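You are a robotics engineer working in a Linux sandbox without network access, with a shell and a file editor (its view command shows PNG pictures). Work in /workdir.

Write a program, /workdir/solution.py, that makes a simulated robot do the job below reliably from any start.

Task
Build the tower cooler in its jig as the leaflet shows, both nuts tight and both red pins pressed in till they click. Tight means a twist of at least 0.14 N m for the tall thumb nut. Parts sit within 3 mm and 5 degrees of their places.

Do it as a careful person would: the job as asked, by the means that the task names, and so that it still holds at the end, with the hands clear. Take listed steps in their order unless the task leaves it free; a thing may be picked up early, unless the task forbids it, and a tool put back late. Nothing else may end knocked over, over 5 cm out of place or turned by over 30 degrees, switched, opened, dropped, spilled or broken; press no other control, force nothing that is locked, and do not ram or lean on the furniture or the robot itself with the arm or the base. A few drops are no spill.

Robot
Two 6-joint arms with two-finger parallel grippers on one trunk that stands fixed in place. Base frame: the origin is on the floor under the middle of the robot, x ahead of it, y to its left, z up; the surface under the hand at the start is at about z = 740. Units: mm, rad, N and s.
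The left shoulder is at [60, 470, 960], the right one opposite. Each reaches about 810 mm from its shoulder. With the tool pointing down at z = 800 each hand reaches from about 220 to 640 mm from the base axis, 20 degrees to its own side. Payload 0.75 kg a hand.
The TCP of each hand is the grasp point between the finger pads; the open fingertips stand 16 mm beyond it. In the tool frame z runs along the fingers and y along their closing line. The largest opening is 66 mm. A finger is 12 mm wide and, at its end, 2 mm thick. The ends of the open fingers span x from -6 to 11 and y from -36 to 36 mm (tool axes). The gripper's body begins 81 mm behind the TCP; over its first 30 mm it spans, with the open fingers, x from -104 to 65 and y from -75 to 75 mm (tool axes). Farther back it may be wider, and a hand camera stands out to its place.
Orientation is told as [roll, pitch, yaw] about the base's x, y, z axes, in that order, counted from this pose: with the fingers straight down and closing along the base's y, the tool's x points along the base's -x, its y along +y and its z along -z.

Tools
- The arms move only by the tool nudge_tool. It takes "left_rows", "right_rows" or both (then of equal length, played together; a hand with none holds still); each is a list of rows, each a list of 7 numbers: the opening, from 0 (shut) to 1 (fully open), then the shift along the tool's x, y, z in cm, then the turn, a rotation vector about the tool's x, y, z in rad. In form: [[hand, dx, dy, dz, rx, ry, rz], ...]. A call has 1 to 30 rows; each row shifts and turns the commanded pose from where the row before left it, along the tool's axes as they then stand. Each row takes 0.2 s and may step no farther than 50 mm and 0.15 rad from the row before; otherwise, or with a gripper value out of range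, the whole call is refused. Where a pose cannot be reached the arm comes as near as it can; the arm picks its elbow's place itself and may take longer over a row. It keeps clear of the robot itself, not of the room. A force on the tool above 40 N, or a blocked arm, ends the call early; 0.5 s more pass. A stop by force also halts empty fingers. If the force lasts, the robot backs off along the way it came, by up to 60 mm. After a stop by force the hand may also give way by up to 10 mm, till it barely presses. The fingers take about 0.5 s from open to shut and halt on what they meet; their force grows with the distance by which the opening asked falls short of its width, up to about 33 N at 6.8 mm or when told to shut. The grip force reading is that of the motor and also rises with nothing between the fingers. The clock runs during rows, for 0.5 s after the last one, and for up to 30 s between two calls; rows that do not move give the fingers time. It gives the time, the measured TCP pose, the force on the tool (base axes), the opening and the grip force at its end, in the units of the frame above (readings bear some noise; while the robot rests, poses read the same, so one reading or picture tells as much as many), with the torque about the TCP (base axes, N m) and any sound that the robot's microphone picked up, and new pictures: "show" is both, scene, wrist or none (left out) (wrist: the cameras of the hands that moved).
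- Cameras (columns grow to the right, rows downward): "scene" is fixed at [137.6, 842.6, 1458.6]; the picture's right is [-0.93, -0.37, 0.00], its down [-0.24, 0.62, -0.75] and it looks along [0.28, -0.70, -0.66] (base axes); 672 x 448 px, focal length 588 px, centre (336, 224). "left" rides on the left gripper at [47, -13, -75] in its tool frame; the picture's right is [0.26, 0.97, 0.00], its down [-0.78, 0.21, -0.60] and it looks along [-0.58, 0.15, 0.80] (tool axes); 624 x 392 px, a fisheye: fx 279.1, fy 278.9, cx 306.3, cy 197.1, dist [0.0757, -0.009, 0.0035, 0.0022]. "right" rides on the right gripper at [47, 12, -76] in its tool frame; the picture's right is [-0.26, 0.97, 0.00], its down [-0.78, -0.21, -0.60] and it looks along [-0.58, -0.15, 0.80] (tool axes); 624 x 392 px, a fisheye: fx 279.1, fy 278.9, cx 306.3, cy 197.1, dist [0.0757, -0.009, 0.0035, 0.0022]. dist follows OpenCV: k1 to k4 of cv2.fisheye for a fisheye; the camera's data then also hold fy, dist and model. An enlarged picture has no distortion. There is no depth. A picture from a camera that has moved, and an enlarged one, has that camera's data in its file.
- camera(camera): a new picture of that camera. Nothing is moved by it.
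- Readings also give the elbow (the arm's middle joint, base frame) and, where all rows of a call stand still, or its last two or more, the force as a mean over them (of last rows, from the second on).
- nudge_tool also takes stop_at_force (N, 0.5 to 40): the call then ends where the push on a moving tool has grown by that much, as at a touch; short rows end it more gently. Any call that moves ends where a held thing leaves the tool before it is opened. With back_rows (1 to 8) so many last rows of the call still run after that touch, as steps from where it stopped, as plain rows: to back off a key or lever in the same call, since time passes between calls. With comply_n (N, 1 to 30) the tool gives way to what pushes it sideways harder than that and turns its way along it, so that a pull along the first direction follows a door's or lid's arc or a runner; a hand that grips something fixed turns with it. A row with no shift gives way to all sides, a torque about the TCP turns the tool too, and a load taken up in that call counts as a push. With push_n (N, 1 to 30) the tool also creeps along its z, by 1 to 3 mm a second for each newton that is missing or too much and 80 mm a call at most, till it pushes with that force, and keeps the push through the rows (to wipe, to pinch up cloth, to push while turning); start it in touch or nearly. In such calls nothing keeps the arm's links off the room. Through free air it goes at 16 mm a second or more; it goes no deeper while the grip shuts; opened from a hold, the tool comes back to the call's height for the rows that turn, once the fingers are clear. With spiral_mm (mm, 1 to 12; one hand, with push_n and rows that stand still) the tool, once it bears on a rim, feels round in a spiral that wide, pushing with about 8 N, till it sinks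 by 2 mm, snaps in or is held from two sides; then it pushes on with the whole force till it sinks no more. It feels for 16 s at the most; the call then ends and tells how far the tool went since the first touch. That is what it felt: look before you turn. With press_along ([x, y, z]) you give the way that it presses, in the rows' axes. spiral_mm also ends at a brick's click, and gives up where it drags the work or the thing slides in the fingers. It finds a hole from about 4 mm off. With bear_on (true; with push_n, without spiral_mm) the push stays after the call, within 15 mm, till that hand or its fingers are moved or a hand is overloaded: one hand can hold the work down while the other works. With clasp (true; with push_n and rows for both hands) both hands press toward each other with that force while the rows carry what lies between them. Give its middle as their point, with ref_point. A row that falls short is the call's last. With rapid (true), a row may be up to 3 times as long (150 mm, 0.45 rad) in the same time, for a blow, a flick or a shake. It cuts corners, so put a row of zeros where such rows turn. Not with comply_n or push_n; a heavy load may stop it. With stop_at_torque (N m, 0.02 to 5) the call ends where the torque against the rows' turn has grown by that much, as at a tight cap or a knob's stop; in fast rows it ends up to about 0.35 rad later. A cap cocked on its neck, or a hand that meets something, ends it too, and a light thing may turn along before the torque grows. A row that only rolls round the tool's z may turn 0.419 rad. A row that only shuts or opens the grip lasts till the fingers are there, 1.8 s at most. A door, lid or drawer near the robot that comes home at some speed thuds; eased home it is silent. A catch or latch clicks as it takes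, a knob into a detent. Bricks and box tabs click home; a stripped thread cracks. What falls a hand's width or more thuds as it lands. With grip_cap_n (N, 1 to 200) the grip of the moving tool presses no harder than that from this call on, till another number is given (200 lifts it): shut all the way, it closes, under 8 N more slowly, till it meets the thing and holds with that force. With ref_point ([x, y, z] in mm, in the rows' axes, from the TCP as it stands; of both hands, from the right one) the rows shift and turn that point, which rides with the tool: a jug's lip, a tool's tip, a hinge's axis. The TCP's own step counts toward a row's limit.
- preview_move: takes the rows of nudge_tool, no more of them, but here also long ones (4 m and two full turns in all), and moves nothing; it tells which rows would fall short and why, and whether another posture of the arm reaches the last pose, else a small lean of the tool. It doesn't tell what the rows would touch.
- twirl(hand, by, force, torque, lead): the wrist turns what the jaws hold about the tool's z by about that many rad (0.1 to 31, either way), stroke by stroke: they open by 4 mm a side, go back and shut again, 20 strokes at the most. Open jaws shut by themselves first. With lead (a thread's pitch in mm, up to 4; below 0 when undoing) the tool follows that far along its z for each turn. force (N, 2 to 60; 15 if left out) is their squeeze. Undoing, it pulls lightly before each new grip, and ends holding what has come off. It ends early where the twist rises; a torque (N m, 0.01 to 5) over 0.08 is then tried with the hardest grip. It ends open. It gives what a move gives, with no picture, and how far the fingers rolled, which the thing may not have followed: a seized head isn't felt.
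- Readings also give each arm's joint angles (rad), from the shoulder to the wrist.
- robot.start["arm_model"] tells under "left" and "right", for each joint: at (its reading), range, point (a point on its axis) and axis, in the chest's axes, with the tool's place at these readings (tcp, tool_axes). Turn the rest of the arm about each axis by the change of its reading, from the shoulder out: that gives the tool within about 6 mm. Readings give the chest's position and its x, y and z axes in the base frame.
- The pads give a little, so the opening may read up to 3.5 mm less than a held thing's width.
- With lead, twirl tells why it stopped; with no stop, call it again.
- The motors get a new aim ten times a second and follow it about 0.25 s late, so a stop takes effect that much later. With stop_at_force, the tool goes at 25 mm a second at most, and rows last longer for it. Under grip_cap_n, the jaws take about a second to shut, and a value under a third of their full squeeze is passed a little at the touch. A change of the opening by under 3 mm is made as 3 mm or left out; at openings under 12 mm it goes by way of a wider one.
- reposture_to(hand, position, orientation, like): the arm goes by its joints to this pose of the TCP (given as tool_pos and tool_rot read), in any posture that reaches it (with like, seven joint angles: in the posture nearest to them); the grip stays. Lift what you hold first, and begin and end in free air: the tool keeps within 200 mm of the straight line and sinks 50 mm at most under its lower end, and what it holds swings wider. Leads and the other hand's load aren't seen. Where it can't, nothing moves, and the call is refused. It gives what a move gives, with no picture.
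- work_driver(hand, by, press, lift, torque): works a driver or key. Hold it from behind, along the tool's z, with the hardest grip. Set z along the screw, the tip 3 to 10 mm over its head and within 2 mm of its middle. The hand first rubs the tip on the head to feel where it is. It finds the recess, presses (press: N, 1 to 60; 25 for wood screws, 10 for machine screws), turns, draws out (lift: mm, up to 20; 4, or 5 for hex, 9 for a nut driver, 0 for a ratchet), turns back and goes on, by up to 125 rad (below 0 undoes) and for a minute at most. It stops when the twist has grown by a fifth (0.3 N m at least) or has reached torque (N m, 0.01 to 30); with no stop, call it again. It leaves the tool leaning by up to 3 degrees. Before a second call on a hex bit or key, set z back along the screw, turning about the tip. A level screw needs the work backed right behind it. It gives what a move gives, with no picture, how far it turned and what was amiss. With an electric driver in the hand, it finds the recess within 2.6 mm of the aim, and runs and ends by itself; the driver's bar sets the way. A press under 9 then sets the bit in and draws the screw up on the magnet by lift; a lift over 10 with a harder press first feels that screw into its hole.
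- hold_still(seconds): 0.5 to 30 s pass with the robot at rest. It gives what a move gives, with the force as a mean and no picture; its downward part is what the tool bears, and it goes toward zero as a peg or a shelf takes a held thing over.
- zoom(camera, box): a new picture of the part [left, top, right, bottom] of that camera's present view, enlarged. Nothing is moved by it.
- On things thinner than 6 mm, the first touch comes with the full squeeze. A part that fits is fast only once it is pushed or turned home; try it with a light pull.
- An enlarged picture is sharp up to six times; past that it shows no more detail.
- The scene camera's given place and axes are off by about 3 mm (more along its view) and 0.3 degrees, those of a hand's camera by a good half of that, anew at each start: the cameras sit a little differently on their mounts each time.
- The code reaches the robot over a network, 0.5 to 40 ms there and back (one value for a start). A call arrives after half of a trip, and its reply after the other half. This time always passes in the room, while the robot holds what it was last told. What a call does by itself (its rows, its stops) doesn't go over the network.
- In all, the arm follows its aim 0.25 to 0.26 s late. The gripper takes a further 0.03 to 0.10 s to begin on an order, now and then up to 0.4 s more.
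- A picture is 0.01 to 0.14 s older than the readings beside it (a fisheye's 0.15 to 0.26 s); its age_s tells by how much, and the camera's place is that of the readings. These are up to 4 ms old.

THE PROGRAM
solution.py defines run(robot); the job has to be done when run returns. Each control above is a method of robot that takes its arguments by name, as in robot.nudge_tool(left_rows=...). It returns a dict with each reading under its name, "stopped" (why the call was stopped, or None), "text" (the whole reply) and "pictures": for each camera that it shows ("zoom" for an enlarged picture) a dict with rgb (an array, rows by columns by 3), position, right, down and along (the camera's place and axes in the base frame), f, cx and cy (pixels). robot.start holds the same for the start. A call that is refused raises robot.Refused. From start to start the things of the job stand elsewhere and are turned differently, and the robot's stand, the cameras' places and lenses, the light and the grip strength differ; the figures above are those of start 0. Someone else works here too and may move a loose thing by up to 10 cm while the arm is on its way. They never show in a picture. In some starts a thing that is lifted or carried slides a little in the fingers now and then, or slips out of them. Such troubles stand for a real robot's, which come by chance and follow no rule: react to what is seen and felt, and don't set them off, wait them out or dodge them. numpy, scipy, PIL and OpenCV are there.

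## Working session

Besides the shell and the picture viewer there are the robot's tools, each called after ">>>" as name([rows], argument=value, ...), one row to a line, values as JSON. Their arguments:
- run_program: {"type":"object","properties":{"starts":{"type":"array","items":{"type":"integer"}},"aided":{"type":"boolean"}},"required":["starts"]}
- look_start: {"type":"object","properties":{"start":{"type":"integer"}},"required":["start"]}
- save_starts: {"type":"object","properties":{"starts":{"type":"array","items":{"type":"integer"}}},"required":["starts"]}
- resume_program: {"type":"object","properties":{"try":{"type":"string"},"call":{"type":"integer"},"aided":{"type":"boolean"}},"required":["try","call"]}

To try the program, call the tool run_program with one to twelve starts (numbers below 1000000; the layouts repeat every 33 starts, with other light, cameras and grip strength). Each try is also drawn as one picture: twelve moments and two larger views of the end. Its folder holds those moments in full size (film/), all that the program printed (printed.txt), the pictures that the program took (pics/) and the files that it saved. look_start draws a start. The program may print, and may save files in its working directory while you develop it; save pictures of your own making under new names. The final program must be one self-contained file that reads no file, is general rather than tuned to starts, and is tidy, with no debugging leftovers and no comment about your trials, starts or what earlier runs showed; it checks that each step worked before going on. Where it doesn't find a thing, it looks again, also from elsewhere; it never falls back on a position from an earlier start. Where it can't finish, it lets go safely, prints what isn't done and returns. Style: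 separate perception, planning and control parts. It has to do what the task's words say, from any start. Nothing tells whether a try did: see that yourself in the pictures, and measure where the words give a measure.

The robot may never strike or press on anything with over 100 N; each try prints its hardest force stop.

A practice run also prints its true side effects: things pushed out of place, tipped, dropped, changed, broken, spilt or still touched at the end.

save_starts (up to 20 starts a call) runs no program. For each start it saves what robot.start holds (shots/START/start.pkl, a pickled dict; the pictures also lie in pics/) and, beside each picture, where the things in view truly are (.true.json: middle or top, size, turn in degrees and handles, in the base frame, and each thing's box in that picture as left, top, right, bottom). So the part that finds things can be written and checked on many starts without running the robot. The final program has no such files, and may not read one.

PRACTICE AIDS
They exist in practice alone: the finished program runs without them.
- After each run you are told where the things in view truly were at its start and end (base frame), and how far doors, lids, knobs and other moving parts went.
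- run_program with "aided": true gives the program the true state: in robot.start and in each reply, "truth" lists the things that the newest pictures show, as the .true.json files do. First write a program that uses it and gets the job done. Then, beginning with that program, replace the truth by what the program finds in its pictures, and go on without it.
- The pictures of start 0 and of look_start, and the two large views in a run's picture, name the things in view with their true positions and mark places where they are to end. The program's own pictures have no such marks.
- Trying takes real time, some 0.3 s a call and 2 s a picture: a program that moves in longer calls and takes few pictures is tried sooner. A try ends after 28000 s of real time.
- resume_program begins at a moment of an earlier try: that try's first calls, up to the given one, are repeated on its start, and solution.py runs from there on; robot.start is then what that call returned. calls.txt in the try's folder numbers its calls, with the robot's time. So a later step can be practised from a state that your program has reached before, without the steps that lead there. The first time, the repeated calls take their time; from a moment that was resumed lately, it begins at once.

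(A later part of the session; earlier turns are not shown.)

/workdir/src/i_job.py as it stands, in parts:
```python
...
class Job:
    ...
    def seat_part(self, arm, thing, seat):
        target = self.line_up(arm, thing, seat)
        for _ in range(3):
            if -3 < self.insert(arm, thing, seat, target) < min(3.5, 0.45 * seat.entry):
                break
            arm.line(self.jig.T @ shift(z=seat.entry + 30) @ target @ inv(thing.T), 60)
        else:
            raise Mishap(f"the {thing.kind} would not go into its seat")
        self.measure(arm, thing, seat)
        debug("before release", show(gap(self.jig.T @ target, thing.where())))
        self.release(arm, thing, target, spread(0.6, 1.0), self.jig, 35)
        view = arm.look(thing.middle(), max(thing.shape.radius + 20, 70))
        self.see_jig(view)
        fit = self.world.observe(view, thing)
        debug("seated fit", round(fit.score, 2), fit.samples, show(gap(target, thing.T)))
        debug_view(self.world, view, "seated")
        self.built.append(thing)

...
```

View /workdir/v/leaf.png

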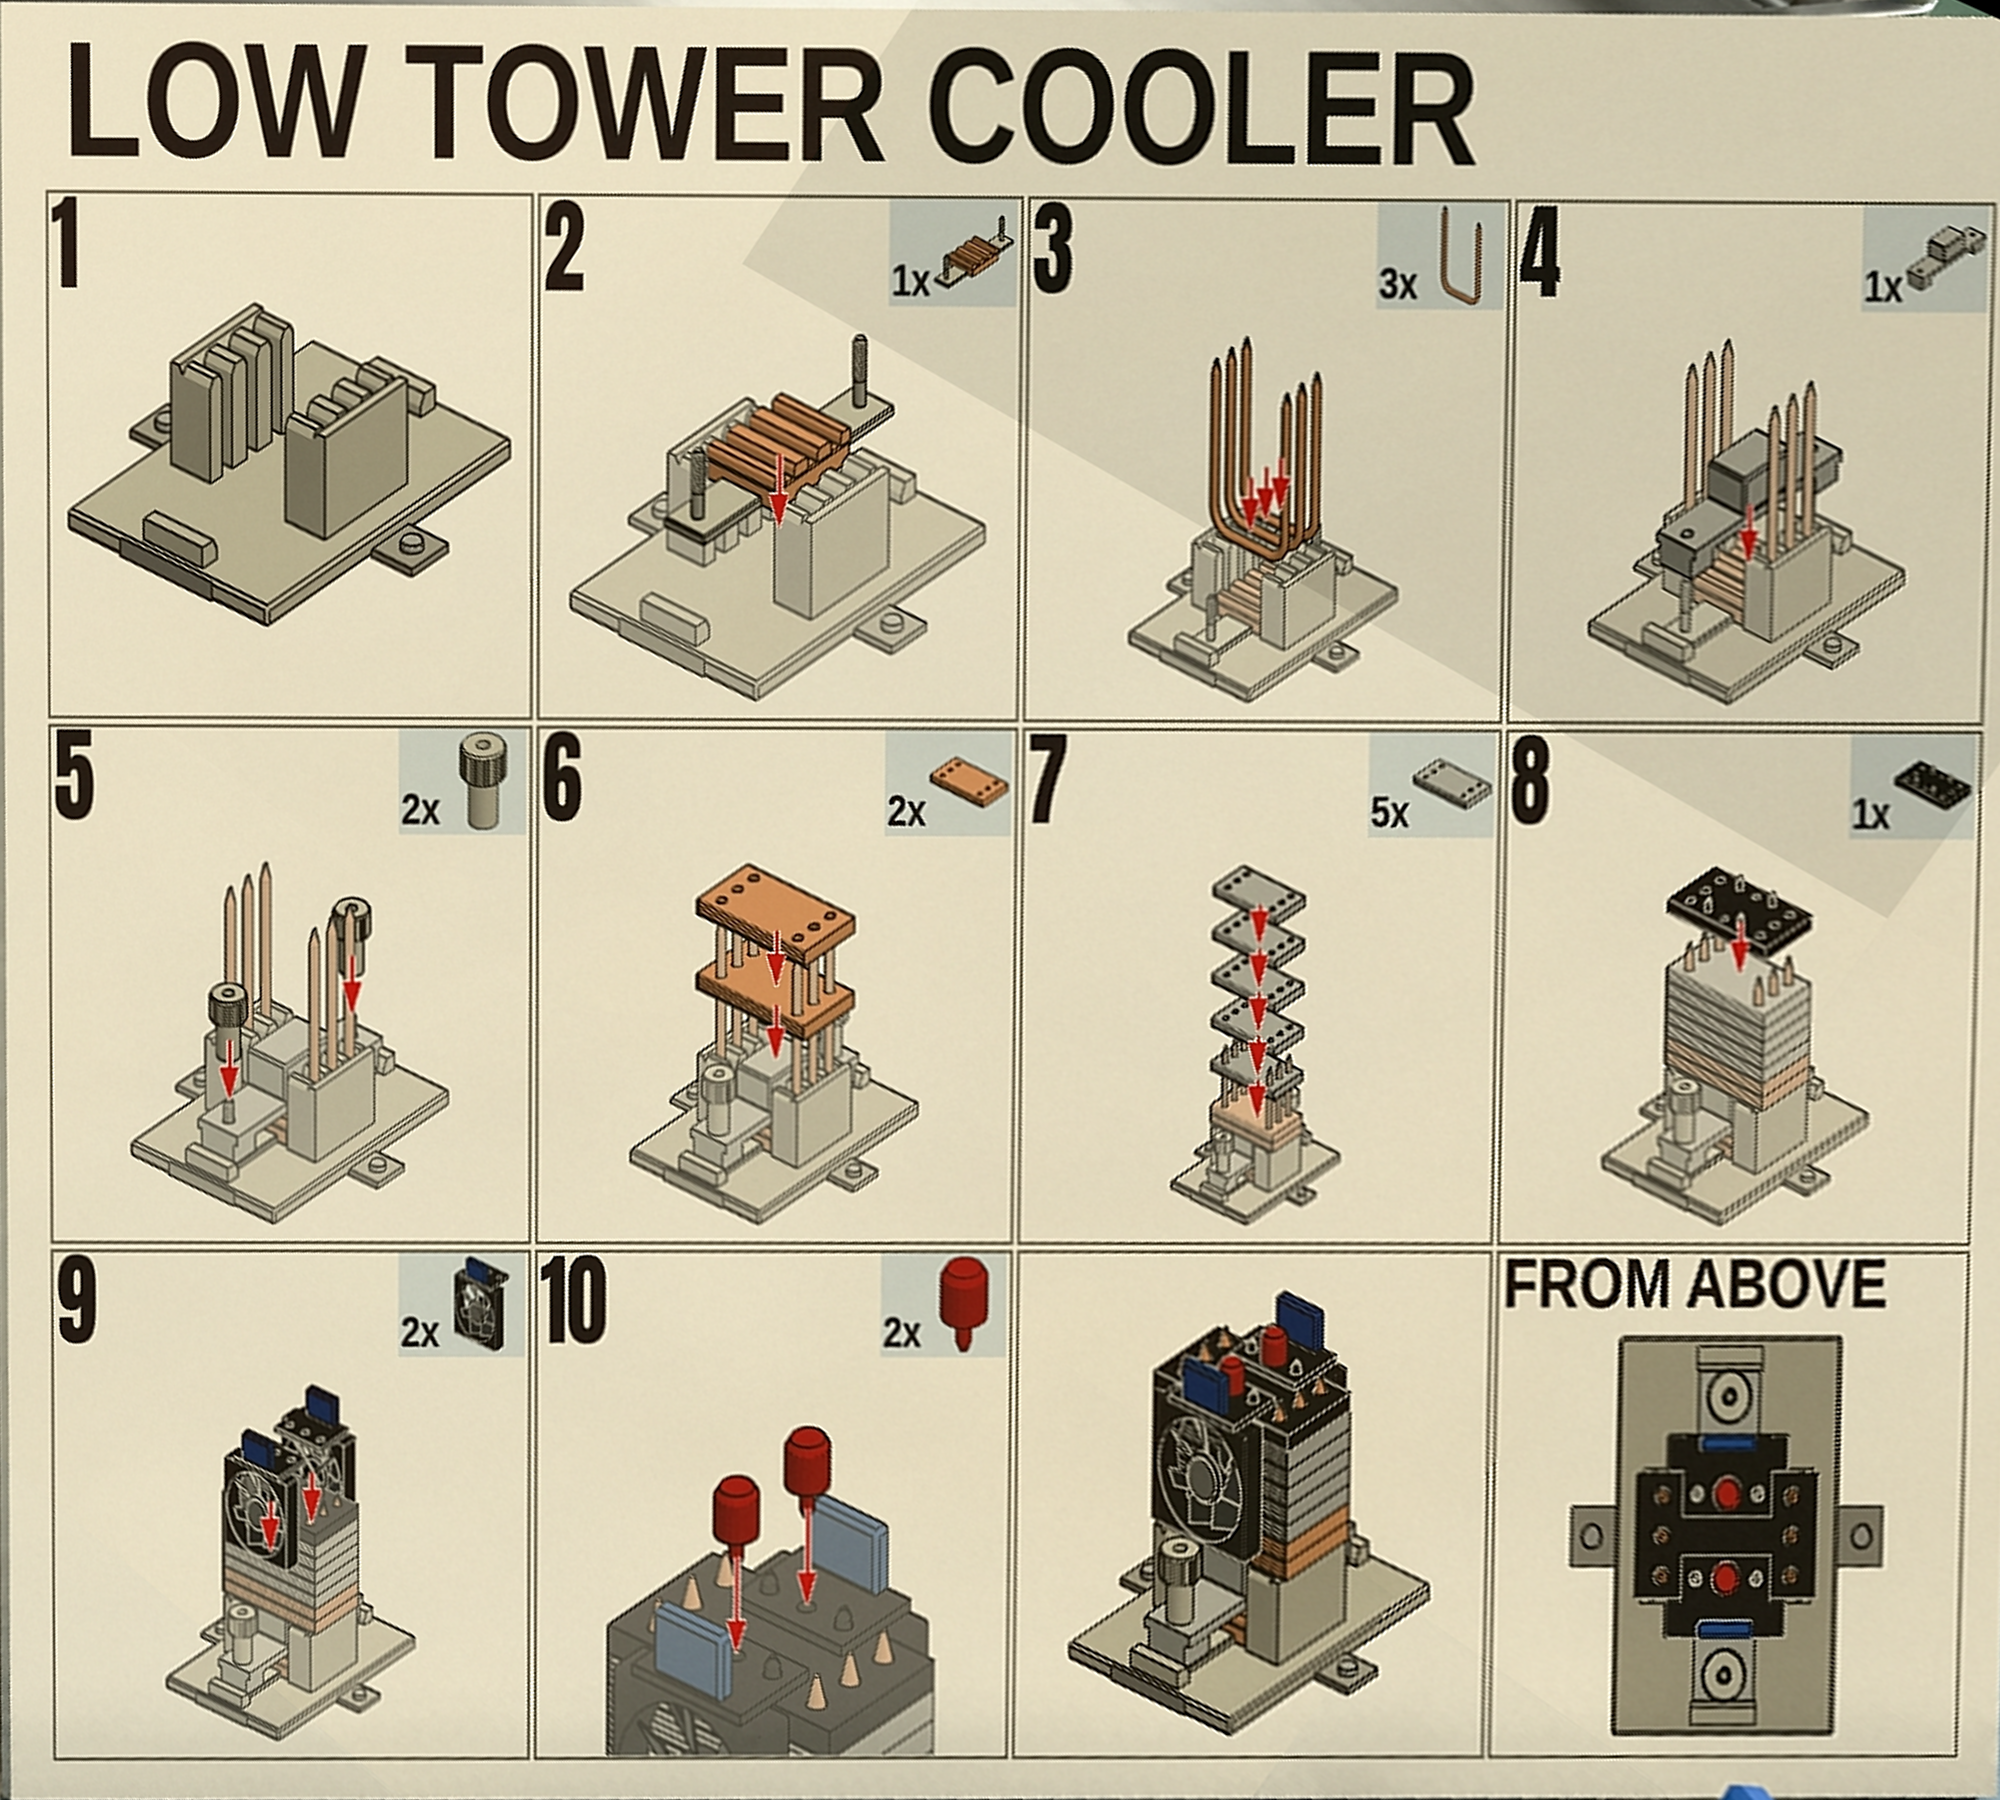

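```bash
cd /workdir; for s in 4 7 9 10; do echo == $s; dev/lg 021 $s | grep -e "seated fit" -e "screwed fit" -e "MOVE" | sed 's/MOVE \([a-z ]*\) \[.*/\1/' | cut -d']' -f2- | paste -sd' ' | sed 's/seated fit//g' | fold -w 200; done; cat dev/x_nut2.py | head -60
```

```text
== 4
 base   0.67 500 [ 0.4 0.1 -0. -0.1 0.2 -0.3]  heat pipe   0.75 265 [-0.5 0.1 -0.4 -0.1 0.3 -0.1]  heat pipe   0.75 259 [-0.5 -0.3 -0.6 0.1 0.7 -0.2]  heat pipe   0.67 280 [ 0.1 0.5 -0.2 -0.1 -0.4 0.2
]  bridge   0.61 500 [-0.5 -0.7 0.2 0.9 -0.5 -0.3]  thumb nut   0.55 201 [-0.8 0.2 1. -0.6 0.3 0.2]  screwed fit 0.52 230 [-0.1 -0.3 -1.2 0.4 -0.2 0.1]
== 7
 base   0.76 500 [-0.3 0. 0. 0.1 0.2 -0. ]  heat pipe   0.58 262 [-0.6 0.3 -0.3 0.3 -0.4 -0.4]  heat pipe   0.71 249 [ 0.4 -0.4 0. -0.2 0.4 0.5]  heat pipe   0.68 276 [ 0.4 0.1 -0. -0.2 -0.7 0.5]  bri
dge   0.56 475 [ 0.1 0.5 -0. 1.1 -0.5 0.2]  thumb nut  thumb nut   0.63 204 [-0.3 -0.2 0.8 0.1 1.4 0.2]  screwed fit 0.59 232 [ 0.1 0.1 -1.2 -0.2 0.1 -0. ]  thumb nut   0.66 208 [-0.2 -0.1 0.7 -0. -0.
6 0.1]  screwed fit 0.59 225 [ 0.3 -0.3 -1.4 0.8 0.3 0.1]  copper pack   0.82 471 [ 0.3 0.3 0.3 0.1 0.2 -0.2]  copper pack   0.85 481 [ 0. 0.6 0.3 0.1 0.4 -0.2]  aluminium pack   0.77 473 [ 0.2 0.6 0.
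 0.1 0.2 -0.1]  aluminium pack   0.74 473 [ 0.5 0.7 -0.1 0.1 0.2 -0. ]  aluminium pack   0.77 483 [-0.2 0.7 -0.5 0.1 0.2 -0.1]  aluminium pack   0.76 500 [ 0.3 0.6 -0.6 0.2 0.3 -0.1]  aluminium pack  
 0.86 500 [ 1. -0.2 -1. 0.2 0.1 -0. ]  cover   0.79 500 [-0.1 -0.6 -2.2 -0.1 -0.4 0.1]  fan
== 9
 base   0.62 500 [-0.3 -0.3 0.1 0.4 -0.2 -0.1]  heat pipe   0.7 297 [-0.1 0.5 0.1 0.1 0.5 0.2]  heat pipe   0.66 266 [-0.2 0. 0.2 0.5 0.1 0.2]  heat pipe   0.65 287 [ 0. -0.1 0.1 0.2 0.5 0.2]  bridge 
  0.64 485 [-0.2 0.6 0.1 -0.9 0.6 0. ]  thumb nut  thumb nut   0.58 211 [ 0.1 -0.4 0.7 0.8 0.9 -0. ]
== 10
 base   0.8 500 [-0.4 -0.3 0. -0.2 -0.1 -0.1]  heat pipe   0.83 294 [-0.1 0.2 0.5 -0.2 0.6 0.2]  heat pipe   0.68 156 [ 1.1 -0.2 -0.7 -0.5 -1.2 0.4]  heat pipe
def run(robot):
    robot=Spy(robot); job,fresh=begin(robot)
    try:
        world=job.world; arm,thing,seat,target=job.exp; jig=job.jig
        job.release(arm,thing,shift(z=6)@seat.T,spread((.5,.5,2),2),jig,35)
        def side(tag):
            v=arm.look(thing.middle(),45); job.see_jig(v); world.loosen(thing,spread((.1,.1,3),.3)); f=world.observe(v,thing)
            debug('nut',tag,round(f.score,2),show(gap(seat.T,thing.T))); debug_view(world,v,tag); peek(job,tag,thing.middle(),45)
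        hand,tools=best_stroke(world,thing,carry(jig.T@seat.T,(0,0,30.5))); debug('stroke',hand.name,len(tools),np.degrees(lean_of(tools[0])))
        rel=inv(jig.T)@tools; mid=len(rel)//2
        arm=job.scout.call(hand); ch=arm.chain; arm.opening=29
        arm.travel(Room(world),ch.joints(tools[mid]@shift(z=-35)))
        side('rel')
        for h in (22,14,7,2,0): arm.ease(jig.T@rel[mid]@shift(z=-h))
        span=rad(5)*(len(rel)-1); q0=ch.joints(jig.T@rel[0])[5]-hand.error()[5]
        def roll(a,op,pace): n=int(abs(a)/pace)+1; return [[op/66,0,0,0,0,0,a/n]]*n
        def still(op): return [[op/66,0,0,0,0,0,0]]
        def stroke(op,limit,pace):
            back=(q0-hand.reading[5])*ch.side
            rows=still(28)+roll(back,28,.4)+still(28)+still(op)+roll(span,op,pace)
            t0=_ST['t']; r=arm.take(robot.nudge_tool(**{arm.name+'_rows':rows},stop_at_torque=limit))
            R=hand.where()[:3,:3]
            debug('turned',op,limit,len(rows),round(r['t']-t0,1),r['stopped'] and r['stopped'][:20],show(gap(jig.T@rel[0],hand.where())),arm.force(),np.array(r[arm.name+'_torque'])@R,hand.width,r[arm.name+'_grasp_force'])
            return r
        for k in range(40):
            r=stroke(18,0.2,.25)
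            if r['stopped']: debug(r['text'][:400]); break
            if k%8==7: peek(job,'k%d'%k,thing.middle(),45)
        peek(job,'stop',thing.middle(),45)
        job.exp=arm,thing,seat,rel; job.to_do.pop(0); checkpoint(job)
        for op,limit in ((18,.2),(18,.3),(18,.45),(0,.2),(0,.3),(0,.45),(0,.6),(0,1.0),(0,1.5),(0,.2)):
            r=stroke(op,limit,.07)
        debug(r['text'][:400])
    except Exception as e:
        debug(traceback.format_exc()); print(repr(e))
    finish()
```

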